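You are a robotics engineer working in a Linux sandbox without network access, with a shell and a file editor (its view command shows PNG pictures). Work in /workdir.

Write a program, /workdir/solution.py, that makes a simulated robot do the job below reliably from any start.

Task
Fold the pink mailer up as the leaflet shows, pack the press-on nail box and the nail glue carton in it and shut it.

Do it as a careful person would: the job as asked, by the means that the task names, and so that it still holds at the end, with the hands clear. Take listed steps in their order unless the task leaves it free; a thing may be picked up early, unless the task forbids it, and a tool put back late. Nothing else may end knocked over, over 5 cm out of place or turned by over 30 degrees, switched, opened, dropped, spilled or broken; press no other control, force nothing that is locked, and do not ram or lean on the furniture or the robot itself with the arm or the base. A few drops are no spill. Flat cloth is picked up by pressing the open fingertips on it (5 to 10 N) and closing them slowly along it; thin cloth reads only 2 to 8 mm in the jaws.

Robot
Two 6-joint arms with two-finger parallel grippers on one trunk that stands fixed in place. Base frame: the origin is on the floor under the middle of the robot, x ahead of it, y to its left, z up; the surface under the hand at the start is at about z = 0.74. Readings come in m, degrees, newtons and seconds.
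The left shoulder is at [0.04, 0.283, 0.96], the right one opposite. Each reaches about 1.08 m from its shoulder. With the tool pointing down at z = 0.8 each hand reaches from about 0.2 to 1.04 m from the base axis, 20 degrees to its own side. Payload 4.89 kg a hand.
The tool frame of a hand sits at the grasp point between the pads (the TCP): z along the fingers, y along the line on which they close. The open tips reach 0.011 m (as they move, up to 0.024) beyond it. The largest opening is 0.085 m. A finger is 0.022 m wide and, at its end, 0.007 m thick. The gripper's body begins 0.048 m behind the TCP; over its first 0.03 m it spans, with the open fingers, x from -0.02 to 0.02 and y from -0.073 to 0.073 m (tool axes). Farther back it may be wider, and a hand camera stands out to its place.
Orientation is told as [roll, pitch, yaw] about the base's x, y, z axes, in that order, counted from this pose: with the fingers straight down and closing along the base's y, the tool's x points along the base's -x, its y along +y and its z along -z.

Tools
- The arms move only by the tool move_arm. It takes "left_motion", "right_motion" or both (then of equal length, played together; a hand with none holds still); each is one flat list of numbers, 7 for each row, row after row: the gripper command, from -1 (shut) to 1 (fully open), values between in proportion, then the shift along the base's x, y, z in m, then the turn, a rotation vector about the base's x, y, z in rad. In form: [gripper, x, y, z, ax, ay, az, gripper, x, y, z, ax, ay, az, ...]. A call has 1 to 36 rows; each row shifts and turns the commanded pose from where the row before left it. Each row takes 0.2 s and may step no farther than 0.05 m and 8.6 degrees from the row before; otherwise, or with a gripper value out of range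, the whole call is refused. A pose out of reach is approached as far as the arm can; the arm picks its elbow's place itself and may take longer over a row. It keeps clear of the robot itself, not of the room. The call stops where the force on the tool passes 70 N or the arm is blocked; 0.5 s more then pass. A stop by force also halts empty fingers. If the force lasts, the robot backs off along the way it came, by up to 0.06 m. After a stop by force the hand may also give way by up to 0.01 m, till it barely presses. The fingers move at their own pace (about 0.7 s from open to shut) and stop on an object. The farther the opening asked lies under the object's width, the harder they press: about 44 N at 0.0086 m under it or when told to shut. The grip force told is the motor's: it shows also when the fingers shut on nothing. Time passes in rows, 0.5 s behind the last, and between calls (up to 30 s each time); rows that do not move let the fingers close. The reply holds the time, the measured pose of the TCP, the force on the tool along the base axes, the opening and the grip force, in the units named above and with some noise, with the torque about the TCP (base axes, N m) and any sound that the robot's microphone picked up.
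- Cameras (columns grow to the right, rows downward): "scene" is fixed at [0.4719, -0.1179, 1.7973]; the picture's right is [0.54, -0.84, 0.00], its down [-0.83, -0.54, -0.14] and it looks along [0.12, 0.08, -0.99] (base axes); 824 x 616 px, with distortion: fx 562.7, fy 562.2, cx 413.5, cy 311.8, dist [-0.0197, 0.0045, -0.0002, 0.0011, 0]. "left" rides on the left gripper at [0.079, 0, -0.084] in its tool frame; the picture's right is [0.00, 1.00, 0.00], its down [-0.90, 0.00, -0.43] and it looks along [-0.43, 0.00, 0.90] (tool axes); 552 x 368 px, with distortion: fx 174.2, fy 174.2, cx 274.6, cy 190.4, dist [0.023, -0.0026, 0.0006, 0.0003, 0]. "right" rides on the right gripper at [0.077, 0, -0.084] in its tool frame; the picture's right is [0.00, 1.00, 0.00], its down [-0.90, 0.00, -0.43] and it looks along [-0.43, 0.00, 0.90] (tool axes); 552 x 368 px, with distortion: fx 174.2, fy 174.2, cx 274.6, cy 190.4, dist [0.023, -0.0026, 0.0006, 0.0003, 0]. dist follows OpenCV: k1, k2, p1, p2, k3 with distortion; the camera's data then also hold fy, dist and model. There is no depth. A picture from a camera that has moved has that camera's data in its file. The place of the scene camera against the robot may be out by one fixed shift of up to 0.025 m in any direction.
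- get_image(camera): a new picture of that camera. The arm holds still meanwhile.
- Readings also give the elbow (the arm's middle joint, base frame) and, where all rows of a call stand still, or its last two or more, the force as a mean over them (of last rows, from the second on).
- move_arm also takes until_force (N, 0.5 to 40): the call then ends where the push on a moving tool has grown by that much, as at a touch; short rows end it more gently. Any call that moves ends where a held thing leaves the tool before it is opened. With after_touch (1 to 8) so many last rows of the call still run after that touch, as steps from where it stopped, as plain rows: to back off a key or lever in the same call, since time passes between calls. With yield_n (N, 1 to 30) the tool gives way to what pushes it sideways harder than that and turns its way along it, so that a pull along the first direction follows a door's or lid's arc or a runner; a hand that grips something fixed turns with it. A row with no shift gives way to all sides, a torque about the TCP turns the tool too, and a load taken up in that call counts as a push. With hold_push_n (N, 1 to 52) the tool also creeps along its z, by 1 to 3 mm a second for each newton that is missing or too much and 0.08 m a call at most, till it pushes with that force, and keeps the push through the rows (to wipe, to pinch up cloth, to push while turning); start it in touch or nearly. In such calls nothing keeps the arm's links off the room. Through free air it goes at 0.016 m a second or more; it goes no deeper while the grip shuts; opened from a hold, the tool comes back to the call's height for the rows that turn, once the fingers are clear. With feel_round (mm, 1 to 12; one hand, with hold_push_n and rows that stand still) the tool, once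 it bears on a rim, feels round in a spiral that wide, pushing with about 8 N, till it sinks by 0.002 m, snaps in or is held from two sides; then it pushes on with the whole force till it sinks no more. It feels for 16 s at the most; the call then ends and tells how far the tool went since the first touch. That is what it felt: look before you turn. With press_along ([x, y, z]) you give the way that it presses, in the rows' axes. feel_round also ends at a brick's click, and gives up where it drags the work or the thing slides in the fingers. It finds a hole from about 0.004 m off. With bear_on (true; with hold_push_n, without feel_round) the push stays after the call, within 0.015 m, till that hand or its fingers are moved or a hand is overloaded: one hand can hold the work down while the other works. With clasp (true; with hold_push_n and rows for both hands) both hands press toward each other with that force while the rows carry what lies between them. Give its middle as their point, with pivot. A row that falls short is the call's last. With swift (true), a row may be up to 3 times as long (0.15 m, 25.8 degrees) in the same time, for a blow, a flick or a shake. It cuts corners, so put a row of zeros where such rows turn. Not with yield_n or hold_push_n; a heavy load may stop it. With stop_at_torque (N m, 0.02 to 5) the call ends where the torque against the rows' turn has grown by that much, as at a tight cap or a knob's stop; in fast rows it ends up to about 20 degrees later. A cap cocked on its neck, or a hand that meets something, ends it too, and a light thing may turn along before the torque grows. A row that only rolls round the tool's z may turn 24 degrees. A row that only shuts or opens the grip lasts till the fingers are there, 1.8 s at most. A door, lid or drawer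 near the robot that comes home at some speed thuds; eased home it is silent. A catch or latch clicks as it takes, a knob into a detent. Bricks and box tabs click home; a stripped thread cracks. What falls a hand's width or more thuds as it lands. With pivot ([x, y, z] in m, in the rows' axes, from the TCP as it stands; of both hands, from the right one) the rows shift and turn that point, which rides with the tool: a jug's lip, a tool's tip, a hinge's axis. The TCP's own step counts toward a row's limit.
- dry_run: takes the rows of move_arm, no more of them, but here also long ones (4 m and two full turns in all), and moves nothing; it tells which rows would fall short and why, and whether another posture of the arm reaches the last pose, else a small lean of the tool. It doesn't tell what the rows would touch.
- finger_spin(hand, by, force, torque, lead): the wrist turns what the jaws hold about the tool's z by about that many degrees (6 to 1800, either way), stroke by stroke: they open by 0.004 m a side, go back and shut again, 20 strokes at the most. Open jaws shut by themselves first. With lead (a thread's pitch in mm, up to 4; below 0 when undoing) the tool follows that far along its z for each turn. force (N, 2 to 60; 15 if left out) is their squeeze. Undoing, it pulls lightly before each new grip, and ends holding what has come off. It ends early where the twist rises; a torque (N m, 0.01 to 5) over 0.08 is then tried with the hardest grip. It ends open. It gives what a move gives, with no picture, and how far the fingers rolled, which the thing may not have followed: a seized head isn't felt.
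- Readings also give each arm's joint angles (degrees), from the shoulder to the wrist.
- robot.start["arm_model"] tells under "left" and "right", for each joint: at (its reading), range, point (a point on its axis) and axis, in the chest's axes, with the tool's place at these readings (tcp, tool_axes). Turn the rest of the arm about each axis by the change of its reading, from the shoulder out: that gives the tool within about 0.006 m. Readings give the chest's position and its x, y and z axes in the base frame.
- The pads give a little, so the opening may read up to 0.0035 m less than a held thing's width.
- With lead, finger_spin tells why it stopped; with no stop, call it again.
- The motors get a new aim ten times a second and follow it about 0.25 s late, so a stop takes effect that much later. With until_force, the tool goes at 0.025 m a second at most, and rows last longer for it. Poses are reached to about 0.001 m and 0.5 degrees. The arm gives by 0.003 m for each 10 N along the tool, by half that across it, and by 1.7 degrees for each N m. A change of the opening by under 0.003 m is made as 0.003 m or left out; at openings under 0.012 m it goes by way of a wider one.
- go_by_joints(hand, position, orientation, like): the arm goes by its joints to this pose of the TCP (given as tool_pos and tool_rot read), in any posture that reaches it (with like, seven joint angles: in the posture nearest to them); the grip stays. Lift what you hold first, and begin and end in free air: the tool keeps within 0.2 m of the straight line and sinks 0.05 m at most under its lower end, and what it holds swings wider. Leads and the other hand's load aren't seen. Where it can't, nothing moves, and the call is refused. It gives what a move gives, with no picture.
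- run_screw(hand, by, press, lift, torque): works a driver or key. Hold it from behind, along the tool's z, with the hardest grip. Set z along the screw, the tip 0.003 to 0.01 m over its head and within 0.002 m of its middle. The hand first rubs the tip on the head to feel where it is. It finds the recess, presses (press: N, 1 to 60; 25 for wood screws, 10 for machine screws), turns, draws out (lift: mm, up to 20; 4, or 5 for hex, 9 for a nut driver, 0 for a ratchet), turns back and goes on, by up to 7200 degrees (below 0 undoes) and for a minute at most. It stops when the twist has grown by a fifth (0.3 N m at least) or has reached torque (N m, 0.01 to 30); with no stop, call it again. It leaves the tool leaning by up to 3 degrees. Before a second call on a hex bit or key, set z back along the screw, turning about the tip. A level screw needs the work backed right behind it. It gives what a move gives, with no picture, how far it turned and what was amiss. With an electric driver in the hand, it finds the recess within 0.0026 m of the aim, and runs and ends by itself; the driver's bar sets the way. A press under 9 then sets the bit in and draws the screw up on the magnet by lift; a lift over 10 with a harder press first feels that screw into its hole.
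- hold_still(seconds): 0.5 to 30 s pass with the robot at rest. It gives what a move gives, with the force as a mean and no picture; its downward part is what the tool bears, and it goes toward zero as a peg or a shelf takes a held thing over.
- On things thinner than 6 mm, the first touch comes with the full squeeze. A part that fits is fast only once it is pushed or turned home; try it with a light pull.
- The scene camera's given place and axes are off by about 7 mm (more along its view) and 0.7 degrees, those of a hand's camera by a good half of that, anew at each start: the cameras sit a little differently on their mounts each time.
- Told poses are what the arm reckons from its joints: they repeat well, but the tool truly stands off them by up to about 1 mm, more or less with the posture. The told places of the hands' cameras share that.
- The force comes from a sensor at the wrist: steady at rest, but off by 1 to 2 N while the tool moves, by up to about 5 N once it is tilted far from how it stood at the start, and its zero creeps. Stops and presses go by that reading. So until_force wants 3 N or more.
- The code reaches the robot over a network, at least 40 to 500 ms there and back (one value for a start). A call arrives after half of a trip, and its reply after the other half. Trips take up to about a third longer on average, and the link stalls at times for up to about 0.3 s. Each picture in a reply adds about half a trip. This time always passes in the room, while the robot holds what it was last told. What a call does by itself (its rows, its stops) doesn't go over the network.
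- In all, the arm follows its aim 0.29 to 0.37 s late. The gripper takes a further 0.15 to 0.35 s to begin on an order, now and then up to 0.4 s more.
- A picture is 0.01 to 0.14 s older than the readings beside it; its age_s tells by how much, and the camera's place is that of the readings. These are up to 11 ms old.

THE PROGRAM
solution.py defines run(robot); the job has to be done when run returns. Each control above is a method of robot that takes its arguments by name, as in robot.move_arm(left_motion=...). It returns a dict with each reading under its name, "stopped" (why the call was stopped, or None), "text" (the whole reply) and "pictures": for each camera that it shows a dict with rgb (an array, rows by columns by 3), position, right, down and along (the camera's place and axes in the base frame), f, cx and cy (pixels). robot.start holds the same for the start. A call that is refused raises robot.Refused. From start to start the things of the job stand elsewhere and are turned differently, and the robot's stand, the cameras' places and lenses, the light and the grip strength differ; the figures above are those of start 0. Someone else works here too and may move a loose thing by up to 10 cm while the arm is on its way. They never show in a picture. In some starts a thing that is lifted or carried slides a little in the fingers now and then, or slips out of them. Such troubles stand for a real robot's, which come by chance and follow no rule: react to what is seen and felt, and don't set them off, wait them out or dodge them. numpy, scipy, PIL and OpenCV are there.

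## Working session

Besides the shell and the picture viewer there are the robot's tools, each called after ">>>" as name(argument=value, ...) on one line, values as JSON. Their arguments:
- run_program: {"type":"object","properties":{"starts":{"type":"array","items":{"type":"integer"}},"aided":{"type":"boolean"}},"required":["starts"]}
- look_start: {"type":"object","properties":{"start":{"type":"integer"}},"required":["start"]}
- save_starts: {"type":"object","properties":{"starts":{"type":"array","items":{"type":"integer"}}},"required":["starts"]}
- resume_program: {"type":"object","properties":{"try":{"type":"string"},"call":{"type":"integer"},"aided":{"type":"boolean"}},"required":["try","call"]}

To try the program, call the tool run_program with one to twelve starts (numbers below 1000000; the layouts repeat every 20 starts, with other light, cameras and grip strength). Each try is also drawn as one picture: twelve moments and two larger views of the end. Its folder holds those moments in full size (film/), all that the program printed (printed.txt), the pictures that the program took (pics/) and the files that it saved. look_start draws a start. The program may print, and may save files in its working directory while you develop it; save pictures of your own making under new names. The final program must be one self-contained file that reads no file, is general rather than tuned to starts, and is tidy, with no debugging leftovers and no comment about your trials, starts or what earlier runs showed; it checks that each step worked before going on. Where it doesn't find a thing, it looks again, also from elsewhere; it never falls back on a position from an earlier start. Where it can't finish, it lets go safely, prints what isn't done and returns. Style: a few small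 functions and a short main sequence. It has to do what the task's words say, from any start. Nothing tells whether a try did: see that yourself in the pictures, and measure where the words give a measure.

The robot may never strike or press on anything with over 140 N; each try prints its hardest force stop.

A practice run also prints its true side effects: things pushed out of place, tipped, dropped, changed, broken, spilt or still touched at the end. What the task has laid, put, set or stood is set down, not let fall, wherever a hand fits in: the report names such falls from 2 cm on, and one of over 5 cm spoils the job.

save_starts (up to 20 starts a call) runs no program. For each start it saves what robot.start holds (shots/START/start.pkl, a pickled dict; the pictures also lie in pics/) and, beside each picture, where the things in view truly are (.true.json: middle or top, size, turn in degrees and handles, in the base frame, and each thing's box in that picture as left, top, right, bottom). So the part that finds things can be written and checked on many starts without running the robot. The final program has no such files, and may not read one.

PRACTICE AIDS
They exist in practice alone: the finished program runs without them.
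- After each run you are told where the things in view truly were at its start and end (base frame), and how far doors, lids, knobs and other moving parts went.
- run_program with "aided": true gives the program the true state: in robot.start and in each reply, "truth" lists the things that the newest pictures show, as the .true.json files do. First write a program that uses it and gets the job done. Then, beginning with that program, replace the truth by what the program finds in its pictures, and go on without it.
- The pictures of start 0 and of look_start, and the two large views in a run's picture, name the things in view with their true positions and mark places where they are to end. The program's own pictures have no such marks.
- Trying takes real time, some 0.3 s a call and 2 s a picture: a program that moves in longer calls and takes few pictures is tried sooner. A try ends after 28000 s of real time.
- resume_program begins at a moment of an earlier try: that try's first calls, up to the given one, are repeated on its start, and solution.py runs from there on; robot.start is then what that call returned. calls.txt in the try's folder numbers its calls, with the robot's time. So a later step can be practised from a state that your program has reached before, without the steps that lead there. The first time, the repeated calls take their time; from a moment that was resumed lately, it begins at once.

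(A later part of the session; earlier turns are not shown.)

```bash
cd /workdir; ls -la dev runs; cat dev/lib.py
```

```text
dev:
total 64
drwxr-xr-x 2 agent agent  4096 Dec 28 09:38 .
drwxr-xr-x 8 agent agent  4096 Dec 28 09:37 ..
-rw-r--r-- 1 agent agent  1051 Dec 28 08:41 e1.py
-rw-r--r-- 1 agent agent   912 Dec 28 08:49 e2.py
-rw-r--r-- 1 agent agent  1516 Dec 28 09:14 e3.py
-rw-r--r-- 1 agent agent  1061 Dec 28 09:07 e4.py
-rw-r--r-- 1 agent agent  3204 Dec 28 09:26 e5.py
-rw-r--r-- 1 agent agent  3764 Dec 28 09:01 lib.py
-rw-r--r-- 1 agent agent   897 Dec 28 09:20 sheet.py
-rw-r--r-- 1 agent agent 20427 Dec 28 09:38 sim.py
-rw-r--r-- 1 agent agent   276 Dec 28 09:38 t1.py
-rw-r--r-- 1 agent agent   748 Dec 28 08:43 vis.py

runs:
total 56
drwxr-xr-x 14 agent agent 4096 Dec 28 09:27 .
drwxr-xr-x  8 agent agent 4096 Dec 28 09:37 ..
drwxr-xr-x  4 agent agent 4096 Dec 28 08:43 002_start9
drwxr-xr-x  4 agent agent 4096 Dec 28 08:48 003_start9
drwxr-xr-x  4 agent agent 4096 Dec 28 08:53 004_start9
drwxr-xr-x  4 agent agent 4096 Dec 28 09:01 005_start9
drwxr-xr-x  4 agent agent 4096 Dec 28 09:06 006_start9
drwxr-xr-x  4 agent agent 4096 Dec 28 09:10 007_start9
drwxr-xr-x  4 agent agent 4096 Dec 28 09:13 008_start9
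drwxr-xr-x  4 agent agent 4096 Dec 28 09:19 009_start9
drwxr-xr-x  4 agent agent 4096 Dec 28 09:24 010_start3
drwxr-xr-x  4 agent agent 4096 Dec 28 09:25 010_start9
drwxr-xr-x  4 agent agent 4096 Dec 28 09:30 011_start3
drwxr-xr-x  4 agent agent 4096 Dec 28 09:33 011_start9
import numpy as np, cv2, time, pickle
from scipy.spatial.transform import Rotation as Rot
np.set_printoptions(precision=4, suppress=True, linewidth=200)
R0 = np.diag([-1., 1., -1.])
def rot_of(rpy): return Rot.from_euler('xyz', rpy, degrees=True).as_matrix() @ R0
def rx(a): return Rot.from_euler('x', a, degrees=True).as_matrix()
def ry(a): return Rot.from_euler('y', a, degrees=True).as_matrix()
def rz(a): return Rot.from_euler('z', a, degrees=True).as_matrix()
class Bot:
    def __init__(s, robot):
        s.r = robot; s.t0 = time.time(); s.last = robot.start; s.T = {}
        s.g = {h: min(1., s.last[h+'_opening']/0.085*2-1) for h in ('left', 'right')}
        s.p = {}; s.R = {}
        for h in ('left', 'right'): s.sync(h)
        s.note(s.last)
    def note(s, rep):
        for t in rep.get('truth', []) or []: s.T[t['name'].replace('pink mailer ', '')] = t
    def sync(s, h):
        s.p[h] = np.array(s.last[h+'_tool_pos']); s.R[h] = rot_of(s.last[h+'_tool_rot'])
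    def look(s, cam):
        rep = s.r.get_image(camera=cam); s.note(rep); return rep
    def move(s, step=0.04, turn=8., rows=1, **kw):
        way = {h: kw.pop(h) for h in ('left', 'right') if h in kw}
        way = {h: (w if isinstance(w, list) else [w]) for h, w in way.items()}
        n = max(len(w) for w in way.values())
        out = {h: [] for h in way}
        for i in range(n):
            d = {}; k = rows
            for h, w in way.items():
                p, R, g = w[min(i, len(w)-1)]
                p = s.p[h] if p is None else np.array(p); R = s.R[h] if R is None else R; g = s.g[h] if g is None else g
                d[h] = (p-s.p[h], Rot.from_matrix(R @ s.R[h].T).as_rotvec(), g)
                k = max(k, int(np.ceil(np.linalg.norm(d[h][0])/step-1e-6)), int(np.ceil(np.degrees(np.linalg.norm(d[h][1]))/turn-1e-6)))
                s.p[h], s.R[h], s.g[h] = p, R, g
            for h in way: out[h] += [[d[h][2], *(d[h][0]/k), *(d[h][1]/k)]]*k
        m = len(next(iter(out.values())))
        for i in range(0, m, 36):
            s.last = s.r.move_arm(**{h+'_motion': [float(v) for r in out[h][i:i+36] for v in r] for h in way}, **kw)
            s.note(s.last)
            if s.last['stopped']:
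                print('STOP', s.last['stopped'][:70]) if 'as was asked' not in s.last['stopped'] else 0
                for h in way: s.sync(h)
                break
        return s.last
    def show(s, tag=''):
        L = s.last
        print(tag, 't', L['time'], round(time.time()-s.t0), *[f"{h[0]}: e {((np.array(L[h+'_tool_pos'])-s.p[h])*1000).round(1).tolist()} F {L[h+'_wrist_force']} o {L[h+'_opening']}" for h in ('left', 'right') if h+'_tool_pos' in L])
    def angles(s, tag=''):
        print(tag, {n: t['now'] for n, t in s.T.items() if 'now' in t and abs(t['now']) > 0.5}, s.T['pink mailer']['centre'], s.T['pink mailer']['yaw'], s.T['pink mailer']['tilt'])
TIP = 0.024
class Frame:
    def __init__(s, c, yaw): s.c = np.array([c[0], c[1], 0.74]); s.R = rz(yaw)
    def pt(s, p): return s.c + s.R @ (np.array(p, float)/1000)
    def loc(s, P): return s.R.T @ (np.array(P)-s.c)*1000
    def pose(s, p, R=np.eye(3), g=-1, off=(0, 0, 24)):
        Rw = s.R @ R @ R0
        return (s.pt(p) - Rw @ (np.array(off)/1000), Rw, g)
def true_frame(b):
    m = b.T['pink mailer']; yaw = m['yaw']+90
    if 'left inner wall' in b.T and 'right inner wall' in b.T and b.T['left outer wall']['now']==0 and b.T['right outer wall']['now']==0:
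        v = np.array(b.T['left inner wall']['handles'][0])-b.T['right inner wall']['handles'][0]; yaw = np.degrees(np.arctan2(-v[0], v[1]))
    return Frame(m['centre'], yaw)
def tip(b, F, h, off=(0, 0, 24)):
    return F.loc(np.array(b.last[h+'_tool_pos'])+rot_of(b.last[h+'_tool_rot'])@(np.array(off)/1000)).round(1)
```

```bash
cd /workdir; cat dev/sim.py; cat dev/e5.py; cat dev/t1.py
```

```text
"""Own rough MuJoCo stand-in for the robot and the mailer (development only)."""
import numpy as np, mujoco, cv2, pickle, json
from scipy.spatial import ConvexHull
from scipy.spatial.transform import Rotation as Rot
R0 = np.diag([-1., 1., -1.])
def S(v): return ' '.join(f'{x:.6g}' for x in np.ravel(v))
TH = 1.5
def panels():
    P = {}  # name: parent, pivot(u,v), axis, polygon, width
    P['floor'] = (None, (0, 0), None, [(-54, -93), (54, -93), (54, 93), (-54, 93)], 0)
    P['front wall'] = ('floor', (-54, 0), (0, 1, 0), [(-54, -90), (-112.5, -90), (-112.5, 90), (-54, 90)], 180)
    P['back wall'] = ('floor', (54, 0), (0, -1, 0), [(54, -90), (113, -90), (113, 90), (54, 90)], 180)
    P['lid'] = ('back wall', (113, 0), (0, -1, 0), [(113, -82), (217.6, -82), (217.6, 82), (113, 82)], 164)
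    P['tuck flap'] = ('lid', (217.6, 0), (0, -1, 0), [(217.6, -76), (254, -76), (265, -71), (270, -60), (270, 60), (265, 71), (254, 76), (217.6, 76)], 152)
    for n, s in (('left', 1), ('right', -1)):
        ax = (s, 0, 0)
        for e, q in (('front', -1), ('back', 1)):
            P[f'{n} {e} ear'] = (f'{e} wall', (q*84, s*90), ax, [(q*(54+r), s*(90+t)) for t, r in [(0, 3), (45, 3), (48, 6), (48, 41), (22, 55), (0, 57)]], 54)
        P[f'{n} outer wall'] = ('floor', (0, s*93.2), ax, [(u, s*v) for u, v in [(-55.5, 93.2), (55.5, 93.2), (55.5, 152.4), (-55.5, 152.4)]], 111)
        P[f'{n} wall top'] = (f'{n} outer wall', (0, s*152.4), ax, [(u, s*v) for u, v in [(-52, 152.4), (52, 152.4), (52, 159.1), (-52, 159.1)]], 104)
        P[f'{n} inner wall'] = (f'{n} wall top', (0, s*159.1), ax, [(u, s*v) for u, v in [(-51, 159.1), (51, 159.1), (48.5, 216.5), (-48.5, 216.5)]], 102)
        P[f'{n} lid wing'] = ('lid', (164, s*82), ax, [(u, s*v) for u, v in [(116, 82), (120, 94), (128, 106), (143, 120), (162, 131), (196, 131), (212, 82)]], 96)
    return P
def hand_xml(h, bit):
    ct = f'contype="{bit}" conaffinity="{1|(6^bit)}"'
    def box(p, s, n, rgba='.2 .2 .2 1', extra=''): return f'<geom name="{h}_{n}" type="box" pos="{S(np.array(p)/1e3)}" size="{S(np.array(s)/1e3)}" {ct} rgba="{rgba}" mass="0.01" friction="0.7" priority="1" {extra}/>'
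    def bar(a, b, hx, hy, n):
        a, b = np.array(a, float), np.array(b, float); d = b-a
        return box((0, *(a+b)/2), (hx, hy, np.linalg.norm(d)/2+3), n, extra=f'euler="{-np.arctan2(d[0], d[1])} 0 0"')
    x = f'<body name="{h}" gravcomp="1"><freejoint name="{h}"/><inertial pos="0 0 0" mass="3" diaginertia=".03 .03 .03"/><body name="{h}_base" pos="0 0 -0.0484" gravcomp="1">'
    x += f'<geom name="{h}_body" type="cylinder" pos="0 0 .006" size=".0375 .056" {ct} rgba=".3 .3 .3 1" mass=".01"/>'
    x += box((0, 0, 70), (24, 30, 9), 'neck')+box((0, 0, 83), (17, 16, 7), 'palm')
    x += box((79, 0, 50), (14, 14, 11), 'cam', '.1 .1 .4 1', 'euler="0 -0.445 0"')+box((52, 0, 44), (20, 4, 4), 'strut')+box((-44, 0, 62), (12, 18, 18), 'plug')
    for k, q in (('a', '1 0 0 0'), ('b', '0 0 0 1')):
        j = lambda n, e: f'<joint name="{h}_{n}{k}" axis="1 0 0" {e} solimplimit="0.95 0.99 0.001" solreflimit="0.005 1"/>'
        x += f'<body quat="{q}" gravcomp="1"><body pos="0 0.0306 0.0549" gravcomp="1">'+j('driver', 'range="0 0.8" armature="0.005" damping="0.1"')+bar((0, 0), (31.5, -4.5), 9, 6, 'drv'+k)
        x += f'<body name="{h}_coupler{k}" pos="0 0.0315 -0.0045" gravcomp="1">'+j('coupler', 'range="-1.57 0" armature="0.001"')+bar((0, 0), (6, 48), 13.5, 5.5, 'cpl'+k)+'</body></body>'
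        x += '<body pos="0 0.0132 0.0609" gravcomp="1">'+j('spring', 'range="-0.297 0.8" armature="0.001" stiffness="0.05" springref="2.62" damping="0.00125"')+bar((0, 0), (37, 44), 19, 5.5, 'knk'+k)
        x += f'<body name="{h}_follower{k}" pos="0 0.055 0.0375" gravcomp="1">'+j('follower', 'range="-0.873 0.873" armature="0.001" pos="0 -0.018 0.0065"')+bar((0, 0), (-14, 12), 13.5, 5, 'fol'+k)
        x += box((0, -15.7, 29), (7.5, 3, 15.5), 'back'+k)+box((0, -22.2, 32.27), (11, 3.5, 18.75), 'pad'+k, '.6 .6 .6 1')+'</body></body></body>'
    return x+'</body></body>'
class Refused(Exception): pass
class Sim:
    Refused = Refused
    def __init__(s, start=9, keep=0.55, tau=0.22, mu_table=0.4, shift=(0, 0, 0)):
        s.keep, s.tau = keep, tau
        st = pickle.load(open(f'/workdir/shots/{start}/start.pkl', 'rb')); s.model = st['arm_model']; T = {}
        for c in ('scene', 'left', 'right'):
            for t in json.load(open(f'/workdir/shots/{start}/pics/000_{c}.true.json'))['things']: T[t['name']] = t
        s.P = panels(); mesh = ''
        def body(n):
            nonlocal mesh
            par, piv, ax, poly, w = s.P[n]
            v = [((u-piv[0])/1e3, (t-piv[1])/1e3, z*TH/1e3) for u, t in poly for z in (-1, 1)]
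            mesh += f'<mesh name="{n}" vertex="{S(v)}"/>'
            if par is None:
                m = T['pink mailer']
                x = f'<body name="{n}" pos="{m["centre"][0]+shift[0]} {m["centre"][1]+shift[1]} 0.7415" euler="0 0 {np.radians(m["yaw"]+90+shift[2])}"><joint type="free" armature="0"/>'
            else:
                pp = s.P[par][1]
                x = f'<body name="{n}" pos="{(piv[0]-pp[0])/1e3} {(piv[1]-pp[1])/1e3} 0"><joint name="{n}" axis="{S(ax)}" armature="2e-5" damping="{w*2e-5}" range="-3 3.1"/>'
            A = np.array(poly, float); rectl = len(poly) == 4 and 'inner' not in n
            shape = f'type="box" pos="{S(np.append(A.mean(0)-piv, 0)/1e3)}" size="{S(np.append(np.ptp(A, axis=0)/2, TH)/1e3)}"' if rectl else f'type="mesh" mesh="{n}"'
            col = '.9 .55 .65 1' if 'ear' not in n and 'wing' not in n else '.95 .75 .5 1'
            x += f'<geom name="{n}" {shape} density="170" rgba="{col}" contype="1" conaffinity="1" friction="{mu_table}"/>'
            return x+''.join(body(c) for c in s.P if s.P[c][0] == n)+'</body>'
        x = body('floor')
        for n, col in (('press-on nail box', '.6 .4 .8 1'), ('nail glue carton', '.1 .4 .2 1')):
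            t = T[n]
            x += f'<body name="{n}" pos="{t["centre"][0]} {t["centre"][1]} 0.7485" euler="0 0 {np.radians(t["yaw"])}"><freejoint/><geom name="{n}" type="box" size="{S(np.array(t["size"])/2)}" mass=".03" rgba="{col}" friction="{mu_table}"/></body>'
        eq = act = ten = ''
        for h in ('left', 'right'):
            sg = 1 if h == 'left' else -1
            for k in 'ab': eq += f'<connect anchor="0 0 0" body1="{h}_follower{k}" body2="{h}_coupler{k}" solimp="0.95 0.99 0.001" solref="0.005 1"/>'
            eq += f'<joint joint1="{h}_drivera" joint2="{h}_driverb" solimp="0.95 0.99 0.001" solref="0.005 1"/>'
            for q in (-1, 1): eq += f'<connect name="{h}_tab{q}" active="false" anchor="{q*.028} {sg*.0574} 0" body1="{h} inner wall" body2="floor" solref="0.01 1"/>'
            ten += f'<fixed name="{h}"><joint joint="{h}_drivera" coef=".5"/><joint joint="{h}_driverb" coef=".5"/></fixed>'
            act += f'<position name="{h}" tendon="{h}" kp="60" kv="3" forcerange="-5 5"/>'
        xml = f'''<mujoco><compiler angle="radian"/><option timestep="0.001" cone="elliptic" impratio="10" integrator="implicitfast" noslip_iterations="3"/>
        <default><geom solref="0.003 1" solimp="0.98 0.999 0.001"/></default><asset>{mesh}</asset><worldbody>
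        <geom name="table" type="box" pos="0.8 0 0.72" size="0.7 0.7 0.02" rgba=".8 .7 .5 1" friction="{mu_table}"/>{x}{hand_xml('left', 2)}{hand_xml('right', 4)}</worldbody>
        <equality>{eq}</equality><tendon>{ten}</tendon><actuator>{act}</actuator></mujoco>'''
        s.m = m = mujoco.MjModel.from_xml_string(xml); s.d = d = mujoco.MjData(m)
        s.cmd = {}; s.aim = {}; s.g = {}; s.q = {}
        for h in ('left', 'right'):
            p = np.array(st[h+'_tool_pos']); s.cmd[h] = [p, R0.copy()]; s.aim[h] = [p.copy(), R0.copy()]; s.g[h] = 1.
            d.joint(h).qpos = [*(p-R0 @ [0, 0, .09]), 0, 0, 1, 0]
            a = m.joint(h).dofadr[0]; m.dof_damping[a:a+3] = 230; m.dof_damping[a+3:a+6] = 2
            s.q[h] = np.zeros(7)
            for q in (-1, 1): m.eq_data[m.equality(f'{h}_tab{q}').id, 3:6] = [q*.028, (.0862 if h == 'left' else -.0862), .0018]
        s.cr = [n for n in s.P if n != 'floor']; s.jid = np.array([m.joint(n).id for n in s.cr]); s.qa = m.jnt_qposadr[s.jid]
        s.ty = np.array([s.P[n][4] for n in s.cr])/180*tau; s.top = np.full(len(s.cr), np.radians(7.5)); s.low = -s.top.copy()
        s.frames = []; s.warned = set(); s.sound = []; s.quiet = False; s.focus = None; s.hits = {}
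        s.crease(); mujoco.mj_forward(m, d); s.start = s.reply(None); s.start['arm_model'] = s.model
    def crease(s):
        q = s.d.qpos[s.qa]; y = np.radians(7.5)
        s.top = np.maximum(s.top, q); s.low = np.minimum(s.low, q)
        rest = s.keep*(s.top-y)+np.where(s.top > 2*y, 0, 1)*s.keep*(s.low+y)
        s.m.qpos_spring[s.qa] = rest; s.m.jnt_stiffness[s.jid] = s.ty/np.maximum(s.top-rest, np.where(s.top > 2*y, 0, rest-s.low))
    def pose(s, h):
        b = s.d.body(h); R = b.xmat.reshape(3, 3); return b.xpos+R @ [0, 0, .09], R.copy()
    def wrench(s, h):
        p, R = s.pose(h); pa, Ra = s.aim[h]
        e = (pa-Ra[:, 2]*.09)-(p-R[:, 2]*.09); z = Ra[:, 2]
        M = Ra @ R.T; w = .5*np.array([M[2, 1]-M[1, 2], M[0, 2]-M[2, 0], M[1, 0]-M[0, 1]])
        return 6700*e-3700*z*(z @ e), 34*w, R
    def force(s, h):
        mujoco.mj_rnePostConstraint(s.m, s.d); ids = np.where(s.m.body_rootid == s.m.body(h).id)[0]
        return s.d.cfrc_ext[ids, 3:].sum(0)
    def opening(s, h): return float(np.linalg.norm(s.d.geom(h+'_pada').xpos-s.d.geom(h+'_padb').xpos)-.007)
    def advance(s, T, vel, until=None, f0=None):
        m, d = s.m, s.d; n = int(round(T/.004))
        dR = {h: Rot.from_rotvec(vel[h][3:]*.004).as_matrix() for h in vel}
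        for i in range(n):
            for k, h in enumerate(('left', 'right')):
                v = vel.get(h, np.zeros(6))
                if h in vel: s.aim[h] = [s.aim[h][0]+v[:3]*.004, dR[h] @ s.aim[h][1]]
                f, t, R = s.wrench(h); a = m.joint(h).dofadr[0]; z = s.aim[h][1][:, 2]*.09; w = v[3:]
                d.qfrc_applied[a:a+3] = f+230*(v[:3]-np.array([w[1]*z[2]-w[2]*z[1], w[2]*z[0]-w[0]*z[2], w[0]*z[1]-w[1]*z[0]])); d.qfrc_applied[a+3:a+6] = R.T @ (t+2*w)
                half = (s.g[h]+1)/2*42.5; goal = np.arcsin(37/57.5)-np.arcsin((half-5.7)/57.5)+(.02 if s.g[h] <= -1 else 0)
                d.ctrl[k] += np.clip(goal-d.ctrl[k], -.0046, .0046)
            s.crease(); mujoco.mj_step(m, d, 4)
            if i % 5 == 0:
                s.latch()
                for h in vel:
                    if until and np.any(vel[h]) and np.linalg.norm(s.force(h)-f0[h]) > until: return h
        s.contacts()
    def latch(s):
        for h, sg in (('left', 1), ('right', -1)):
            e = s.m.equality(h+'_tab1').id
            if s.d.eq_active[e]: continue
            a, f = s.d.body(h+' inner wall'), s.d.body('floor')
            p = f.xmat.reshape(3, 3).T @ (a.xpos+a.xmat.reshape(3, 3) @ [0, sg*.0574, 0]-f.xpos)
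            if np.linalg.norm(p-[0, sg*.0862, .0018]) < .002:
                s.d.eq_active[e] = s.d.eq_active[s.m.equality(h+'_tab-1').id] = 1; s.sound.append('click'); print(f'   [sim {s.d.time:.1f}] {h} tabs click')
    def contacts(s):
        f = np.zeros(6)
        for i, c in enumerate(s.d.contact):
            a, b = sorted(s.m.geom(g).name for g in c.geom)
            ha, hb = '_' in a, '_' in b
            if not (ha or hb): continue
            fine = lambda n: '_pad' in n or '_back' in n
            if (ha and hb) or not fine(a if ha else b):
                mujoco.mj_contactForce(s.m, s.d, i, f)
                if f[0] > .3 and (a, b) not in s.warned:
                    s.warned.add((a, b)); print(f'   [sim {s.d.time:.1f}] contact {a} / {b} {f[0]:.1f} N')
    def fk(s, h, q):
        M = s.model[h]; R = np.eye(3); t = np.zeros(3); pts = []; ax = []
        for p, a, x in zip(M['point'], M['axis'], q):
            p = np.array(p)+[0, 0, .96]; a = np.array(a); pts.append(R @ p+t); ax.append(R @ a)
            if a.any(): Q = Rot.from_rotvec(a*x).as_matrix(); t = R @ (p-Q @ p)+t; R = R @ Q
        return R @ (np.array(M['tcp'])+[0, 0, .96])+t, R @ np.array(M['tool_axes']).T, np.array(pts), np.array(ax)
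    def ik(s, h):
        p, R = s.cmd[h]; q = s.q[h]; M = s.model[h]
        for _ in range(12):
            P, Q, pts, ax = s.fk(h, q); e = np.r_[p-P, .2*Rot.from_matrix(R @ Q.T).as_rotvec()]
            if np.linalg.norm(e) < 2e-4: break
            J = np.vstack([np.cross(ax, P-pts).T, .2*ax.T]); q = q+J.T @ np.linalg.solve(J @ J.T+1e-5*np.eye(6), e)
            q = np.radians(np.clip(np.degrees(q)+M['at'], *np.array(M['range']).T)-M['at'])
        s.q[h] = q; deg = np.degrees(q)+M['at']
        if np.linalg.norm(e) > 2e-3: s.warn(f'{h} out of reach {deg.round()}', (h, 'reach'))
        if abs(deg[5]) < 15 or abs(deg[5]) > 165: s.warn(f'{h} wrist near singular {deg.round()}', (h, 'sing'))
        n = ax[1]*np.sign(ax[1] @ (pts[4]-pts[5])); w1 = pts[5]+n*.127; el = pts[3]
        return [(el, el-n*.13, .06), (el, w1, .045), (w1+n*.05, w1-n*.05, .042), (pts[5]+(pts[5]-pts[6])*.55, pts[5], .042), (w1, pts[5], .04), (pts[5], pts[6], .04), (pts[6]-Q[:, 2]*.055, pts[6]+Q[:, 2]*.15, .042)]
    def warn(s, text, key):
        if key not in s.warned: s.warned.add(key); print(f'   [sim {s.d.time:.1f}] {text}')
    def arms(s):
        s.caps = {h: s.ik(h) for h in ('left', 'right')}; t = np.linspace(0, 1, 12)[:, None]
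        pts = {h: (np.vstack([a+t*(b-a) for a, b, r in c]), np.repeat([r for a, b, r in c], 12)) for h, c in s.caps.items()}
        (A, ra), (B, rb) = pts['left'], pts['right']; D = np.linalg.norm(A[:, None]-B, axis=2)-ra[:, None]-rb
        if D.min() < .02: i, j = np.unravel_index(D.argmin(), D.shape); s.warn(f'arms {D.min()*1e3:.0f} mm apart, links {i//12},{j//12}', ('arms', D.min() < 0))
        for h, (A, r) in pts.items():
            if (A[:, 2]-r).min() < .76: s.warn(f'{h} arm {((A[:, 2]-r).min()-.74)*1e3:.0f} mm over table', (h, 'low'))
            if (A[:, 0]-r)[A[:, 2] < .86].min(initial=1) < .15: s.warn(f'{h} arm near trunk', (h, 'trunk'))
    def move_arm(s, left_motion=None, right_motion=None, until_force=None, **kw):
        M = {h: np.reshape(v, (-1, 7)) for h, v in (('left', left_motion), ('right', right_motion)) if v is not None}
        stop = None; f0 = {h: s.force(h) for h in M}
        for i in range(len(next(iter(M.values())))):
            T = .2
            for h in M:
                r = M[h][i]; assert np.linalg.norm(r[1:4]) <= .05001 and np.degrees(np.linalg.norm(r[4:])) <= (24 if np.allclose(np.cross(r[4:], s.cmd[h][1][:, 2]), 0, atol=2e-3) else 8.6) and abs(r[0]) <= 1, r
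                if until_force: T = max(T, np.ceil(np.linalg.norm(r[1:4])/.025/.004)*.004)
                if abs(r[0]-s.g[h]) > 1e-6 and not r[1:].any(): T = max(T, np.ceil((.3+abs(r[0]-s.g[h])*.35)/.004)*.004)
                s.g[h] = r[0]
            hit = s.advance(T, {h: M[h][i, 1:]/T for h in M}, until_force or 70, f0)
            for h in M: s.cmd[h] = [s.aim[h][0].copy(), s.aim[h][1].copy()]
            s.arms()
            if hit:
                stop = f'stopped in row {i+1} ({hit} hand): the force on the tool '+('changed by as much as was asked' if until_force else 'passed its limit')
                s.cmd[hit][0] = s.aim[hit][0] = s.aim[hit][0]+.7*(s.pose(hit)[0]-s.aim[hit][0]); break
        s.advance(.3, {}); return s.reply(stop)
    def hold_still(s, seconds): s.advance(min(seconds, 1), {}); return s.reply(None)
    def get_image(s, camera): r = s.reply(None); r['pictures'] = {}; return r
    def truth(s):
        out = []
        for n in list(s.P)+['press-on nail box', 'nail glue carton']:
            b = s.d.body(n); R = b.xmat.reshape(3, 3); t = {'name': 'pink mailer' if n == 'floor' else ('pink mailer '+n if n in s.P else n), 'centre': b.xpos.round(4).tolist()}
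            t['yaw'] = round(float(np.degrees(np.arctan2(R[1, 0], R[0, 0])))-(90 if n == 'floor' else 0), 1); t['tilt'] = round(float(np.degrees(np.arccos(min(1, R[2, 2])))))
            if n in s.cr: t['now'] = round(float(np.degrees(s.d.joint(n).qpos[0])), 1); t['handles'] = [t['centre']]
            out.append(t)
        return out
    def reply(s, stop):
        r = {'stopped': stop, 'time': round(s.d.time, 1), 'truth': s.truth(), 'text': ' '.join(s.sound), 'pictures': {}}; s.sound = []
        for h in ('left', 'right'):
            p, R = s.pose(h)
            r.update({h+'_tool_pos': p.round(4).tolist(), h+'_tool_rot': Rot.from_matrix(R @ R0).as_euler('xyz', degrees=True).round(1).tolist(), h+'_wrist_force': s.force(h).round(1).tolist(), h+'_torque': [0, 0, 0],
                      h+'_opening': round(max(0, s.opening(h)), 4), h+'_grasp_force': round(abs(float(s.d.actuator(h).force[0]))*9, 1), h+'_joint angles': (np.degrees(s.q[h])+s.model[h]['at']).round(1).tolist()})
        return r
    def solids(s, arms):
        m, d = s.m, s.d; a = np.linspace(0, 2*np.pi, 12, endpoint=False)
        for g in range(1, m.ngeom):
            z = m.geom_size[g]
            if m.geom_type[g] == 6: V = np.array([(i, j, k) for i in (-1, 1) for j in (-1, 1) for k in (-1, 1)])*z
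            elif m.geom_type[g] == 5: V = np.array([(z[0]*np.cos(t), z[0]*np.sin(t), k*z[1]) for t in a for k in (-1, 1)])
            else: i = m.geom_dataid[g]; V = m.mesh_vert[m.mesh_vertadr[i]:][:m.mesh_vertnum[i]]
            c = m.geom_rgba[g, :3].copy()
            if m.geom(g).name.startswith('right_'): c = c+[.0, .15, .25]
            yield V @ d.geom_xmat[g].reshape(3, 3).T+d.geom_xpos[g], c
        if arms:
            for caps in s.caps.values():
                for p, q, r in caps:
                    w = (q-p)/np.linalg.norm(q-p); e = np.cross(w, [.3, .5, .81]); e /= np.linalg.norm(e); f = np.cross(w, e)
                    yield np.array([x+r*(e*np.cos(t)+f*np.sin(t)) for t in a for x in (p, q)]), np.array([.75, .8, .85])
    def render(s, az, el, span=.42, size=(420, 340), at=None, arms=False):
        f = s.d.body('floor'); at = f.xpos+f.xmat.reshape(3, 3) @ (np.array(at if at is not None else (0, 0, 70))/1e3)
        az = np.radians(az)+np.arctan2(f.xmat[3], f.xmat[0]); el = np.radians(el)
        fw = np.array([np.cos(az)*np.cos(el), np.sin(az)*np.cos(el), -np.sin(el)]); rt = np.array([np.sin(az), -np.cos(az), 0]); dn = np.cross(fw, rt)
        W, H = size; img = np.full((H, W, 3), (215, 205, 180), np.uint8); Z = np.full((H, W), 9.); ID = np.zeros((H, W), int); C = np.array([rt, dn, fw])
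        for k, (V, col) in enumerate(s.solids(arms)):
            Q = (V-at) @ C.T; Q[:, :2] = Q[:, :2]*W/span+[W/2, H/2]; hull = ConvexHull((V-at) @ C.T)
            for tri, eq in zip(hull.simplices, hull.equations):
                if eq[2] > -1e-4: continue
                lo = np.maximum(np.floor(Q[tri, :2].min(0)).astype(int), 0); hi = np.minimum(np.ceil(Q[tri, :2].max(0)).astype(int)+1, (W, H))
                if (hi <= lo).any(): continue
                mk = np.zeros((hi[1]-lo[1], hi[0]-lo[0]), np.uint8); cv2.fillConvexPoly(mk, np.round((Q[tri, :2]-lo)*16).astype(np.int32), 1, shift=4)
                X, Y = np.meshgrid((np.arange(lo[0], hi[0])-W/2)*span/W, (np.arange(lo[1], hi[1])-H/2)*span/W)
                z = np.clip(-(eq[3]+eq[0]*X+eq[1]*Y)/eq[2], Q[tri, 2].min(), Q[tri, 2].max()); sl = np.s_[lo[1]:hi[1], lo[0]:hi[0]]; ok = (mk > 0) & (z < Z[sl])
                Z[sl][ok] = z[ok]; ID[sl][ok] = k+1; img[sl][ok] = np.clip(255*col*(.6+.45*abs(eq[:3] @ [.35, .6, .72])), 0, 255)
        e = (ID != np.roll(ID, 1, 0)) | (ID != np.roll(ID, 1, 1)); img[e] = img[e]//2
        return img
    def shot(s, tag, views=((20, 30), (-90, 0)), **kw):
        for az, el in views:
            im = s.render(az, el, **kw); cv2.putText(im, str(tag), (4, 14), 0, .5, (0, 0, 0), 1); s.frames.append(im)
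    def sheet(s, n=4, path='/workdir/view/s.png'):
        F = s.frames+[np.zeros_like(s.frames[0])]*(-len(s.frames) % n)
        cv2.imwrite(path, np.vstack([np.hstack(F[i:i+n]) for i in range(0, len(F), n)])[..., ::-1])
    def save(s, path):
        pickle.dump((s.d.qpos.copy(), s.d.ctrl.copy(), s.d.eq_active.copy(), s.top, s.low, s.cmd, s.aim, s.g, s.q, s.d.time), open(path, 'wb'))
    def load(s, path):
        s.d.qpos[:], s.d.ctrl[:], s.d.eq_active[:], s.top, s.low, s.cmd, s.aim, s.g, s.q, s.d.time = pickle.load(open(path, 'rb'))
        s.crease(); mujoco.mj_forward(s.m, s.d); s.advance(.1, {}); s.arms(); s.start = s.reply(None); s.start['arm_model'] = s.model
def sd(a): return np.sin(np.radians(a))
def cd(a): return np.cos(np.radians(a))
def run(robot):
    b = Bot(robot); F = true_frame(b)
    def rep(tag):
        b.show(tag); print(tip(b,F,'right',(-11,0,24)),b.last['right_torque']); b.look('right'); b.angles()
    o=(0,0,11)
    if F.c[0]<0.52:
        RL = ry(30); RR = rx(0); V=-25
        b.move(left=[F.pose((-33,V,60),RL,1,o),F.pose((-33,V,14),RL,1,o)], right=[F.pose((-128,V,60),RR),F.pose((-128,V,5),RR)])
        dz=tip(b,F,'right')[2]-5
        b.move(left=F.pose((-34,V,7),RL,1,o),right=F.pose((-126,V,0.0-dz),RR),step=0.004); b.move(left=F.pose((-36,V,-9),RL,1,o),step=0.004); b.show()
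        def at(a, comp=0., r=58.5, lean=0):
            return F.pose((-54-r*cd(a)-1.5*sd(a)+comp,V,0.0-dz+r*sd(a)),ry(-lean),-1,(-11,0,24))
        b.move(right=[at(0,9),at(0,9)],step=0.006)
        b.move(right=[at(a,10) for a in (5,10,15,20,25)]+[at(32,9),at(40,8,lean=6),at(48,7,56,12),at(48,7,56,12),at(48,7,56,12)]); rep(48)
        if b.T['front wall']['now']<5: return
        b.move(right=[at(55,6,52,20),at(65,5,48,28),at(75,5,46,34),at(90,5,45,40),at(90,5,45,40),at(90,5,45,40)]); rep(90)
        away=F.pose((-130,V,25),ry(-30),-1,(-11,0,24))
        b.move(right=[at(60,0,45,35),away],step=0.015); rep('free')
        b.move(right=[at(45,0,45,35),at(70,5,45,38),at(90,5,45,40),at(108,5,45,40),at(108,5,45,40),at(108,5,45,40)],step=0.015); rep(108)
        b.move(right=[at(60,0,45,35),away],step=0.015); rep('free')
        b.move(left=[F.pose((-20,V,30),RL,1,o),F.pose((48,V,30),RL,1,o),F.pose((48,V,0),RL,1,o)],step=0.02)
        b.move(right=[at(45,0,45,35),at(70,5,45,35),at(90,5,45,35),at(110,4,45,35),at(135,2,45,30),at(135,2,45,30),at(135,2,45,30)],step=0.015); rep(135)
        b.move(right=[at(100,0,45,35),at(60,0,45,35),away],step=0.015); rep('free')
        b.move(right=[at(45,0,45,35),at(70,5,45,35),at(90,5,45,35),at(110,4,45,35),at(135,2,45,30),at(150,0,50,20),at(165,0,52,15),at(165,0,52,15),at(165,0,52,15)],step=0.015); rep(165)
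        b.move(right=[at(135,0,50,30),at(100,0,45,35),at(60,0,45,35),away],step=0.015); rep('free')
        b.last=robot.hold_still(seconds=6); rep('wait')
    else:
        RL = rx(-30)@rz(90); RR=rz(90)
        b.move(left=[F.pose((0,-70,60),RL,1,o),F.pose((0,-70,14),RL,1,o)], right=[F.pose((0,-235,60),RR),F.pose((0,-235,5),RR)])
        dz=tip(b,F,'right')[2]-5
        b.move(left=F.pose((0,-72,-4),RL,1,o),right=F.pose((0,-231,0.0-dz),RR),step=0.005)
        def at(a, r, lean=0):
            return F.pose((0,-93-r*cd(a),0.0-dz+r*sd(a)),rx(lean)@rz(90),-1,(-11,0,24))
        b.move(right=[at(0,117.5)]*3,step=0.006); b.show(0)
        b.move(right=[at(a,117.5) for a in (2,4,6,6,6)]); rep(6)
        b.move(right=[at(a,117.5) for a in (9,12,15,15,15)]); rep(15)
        if b.T['right outer wall']['now']<2: return
        b.move(right=[at(a,119-a/10) for a in (20,25,30,35,40,40,40)]); rep(40)
        b.move(right=[at(a,119-a/10-(a-40)/3,(a-40)) for a in (45,50,55,60,60,60)]); rep(60)
        b.move(right=[at(70,100,30),at(80,95,35),at(90,95,40),at(90,95,40),at(90,95,40)]); rep(90)
        b.move(right=[at(70,95,40),at(45,95,40),at(25,110,40),at(15,140,30)],step=0.02); rep('free')
import sys,time
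from sim import *
exec(open('lib.py').read()); exec(open('e5.py').read())
r=Sim(int(sys.argv[1])); t=time.time()
g=r.get_image
def gi(camera): r.shot(round(r.d.time,1),views=((-70,15),)); return g(camera)
r.get_image=gi
run(r); print(time.time()-t); r.sheet()
```

View /workdir/start0/pics/000_scene.png

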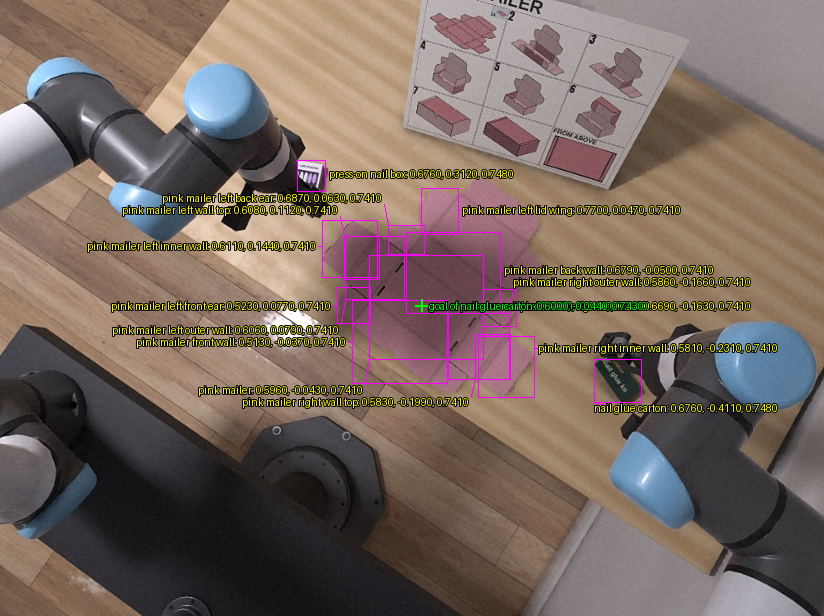

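```bash
cd /workdir; ls view; ls runs/011_start9 runs/011_start9/film; cat runs/011_start9/printed.txt
```

```text
a.png
all.png
blank.png
leaf.png
s.png
runs/011_start9:
calls.txt
film
film.png
pics
printed.txt
solution.py

runs/011_start9/film:
00_0s.png
01_7s.png
02_7s.png
03_14s.png
04_20s.png
05_26s.png
06_26s.png
07_32s.png
08_40s.png
09_47s.png
10_47s.png
11_48s.png
 t 6.8 29 l: e [2.1, -0.7, 16.4] F [-5.4, 6.3, 41.5] o 0.0857 r: e [-0.5, 0.4, 0.3] F [-0.1, -0.2, 0.3] o 0.0
48 t 11.3 67 l: e [5.1, -1.9, 15.8] F [1.8, 3.0, 38.8] o 0.0865 r: e [-4.0, -0.2, 2.9] F [-12.1, -2.7, 6.9] o 0.0
[-89.8 -25.2  44.4] [0.03, 0.08, -0.02]
 {'left outer wall': 0.7, 'front wall': 48.3} [0.507, -0.051, 0.741] -90.0 0
90 t 13.8 86 l: e [5.1, -1.9, 15.8] F [1.4, 2.8, 39.3] o 0.0865 r: e [-1.8, 0.3, 0.8] F [-4.9, -0.7, 2.4] o 0.0
[-52.3 -24.5  45.9] [0.08, -0.03, 0.11]
 {'left outer wall': 0.7, 'front wall': 89.2} [0.507, -0.051, 0.741] -90.0 0
free t 16.3 103 l: e [5.1, -2.0, 15.8] F [1.2, 3.0, 39.2] o 0.0865 r: e [-0.8, 0.5, 0.4] F [-0.4, -0.7, 0.1] o 0.0
[-130.7  -24.5   25.5] [0.08, -0.01, 0.08]
 {'left outer wall': 0.7, 'front wall': 45.0} [0.507, -0.051, 0.741] -90.0 0
108 t 19.7 126 l: e [5.1, -2.0, 15.8] F [1.2, 2.8, 39.2] o 0.0865 r: e [-1.9, 0.6, 0.5] F [-5.3, -1.4, 1.9] o 0.0
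[-38.4 -24.2  43.3] [0.11, -0.02, 0.13]
 {'left outer wall': 0.7, 'front wall': 107.6} [0.507, -0.051, 0.741] -90.0 0
free t 22.4 144 l: e [5.1, -2.0, 15.8] F [1.7, 2.8, 39.4] o 0.0865 r: e [-0.4, 1.0, -0.1] F [-0.2, -1.2, 0.5] o 0.0
[-130.4  -24.    24.9] [0.13, 0.03, 0.1]
 {'left outer wall': 0.7, 'front wall': 55.1} [0.507, -0.051, 0.741] -90.0 0
135 t 29.0 186 l: e [1.1, -0.8, 6.7] F [-2.2, 2.2, 17.5] o 0.0857 r: e [-1.0, 1.0, 0.7] F [-4.9, 0.2, 2.1] o 0.0
[-22.2 -24.   32.6] [0.05, -0.07, 0.04]
 {'front wall': 132.9} [0.507, -0.051, 0.742] -90.0 0
free t 32.1 210 l: e [1.2, -0.9, 6.7] F [-1.9, 2.8, 17.4] o 0.0857 r: e [0.1, 0.9, -0.5] F [-0.5, -0.9, 0.3] o 0.0
[-129.8  -24.1   24.6] [0.1, 0.0, 0.07]
 {'front wall': 69.6} [0.508, -0.051, 0.742] -90.0 0
165 t 36.5 243 l: e [3.6, -1.0, 7.2] F [5.1, 1.6, 15.9] o 0.086 r: e [-2.9, 1.3, 6.7] F [-13.2, -1.3, 16.8] o 0.0
[ -7.  -23.5  20.2] [0.04, -0.06, 0.04]
 {'right outer wall': 0.7, 'left front ear': -67.0, 'right front ear': -67.0, 'front wall': 158.3} [0.513, -0.051, 0.741] -90.0 0
free t 40.3 265 l: e [3.6, -1.0, 7.2] F [4.3, 1.6, 16.5] o 0.086 r: e [1.0, 0.5, -0.4] F [-0.6, -1.4, 0.5] o 0.0
[-128.9  -24.4   24.7] [0.15, 0.0, 0.1]
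 {'right outer wall': 0.7, 'left front ear': -32.8, 'right front ear': -32.8, 'front wall': 82.8} [0.513, -0.051, 0.742] -90.0 0
wait t 47.4 296 l: e [3.5, -1.0, 7.2] F [4.0, 1.8, 16.8] o 0.086 r: e [1.2, 0.6, -0.4] F [-0.5, -1.4, 0.8] o 0.0
[-128.7  -24.3   24.7] [0.14, 0.02, 0.1]
 {'right outer wall': 0.7, 'left front ear': -32.8, 'right front ear': -32.8, 'front wall': 82.8} [0.512, -0.051, 0.742] -90.0 0
```

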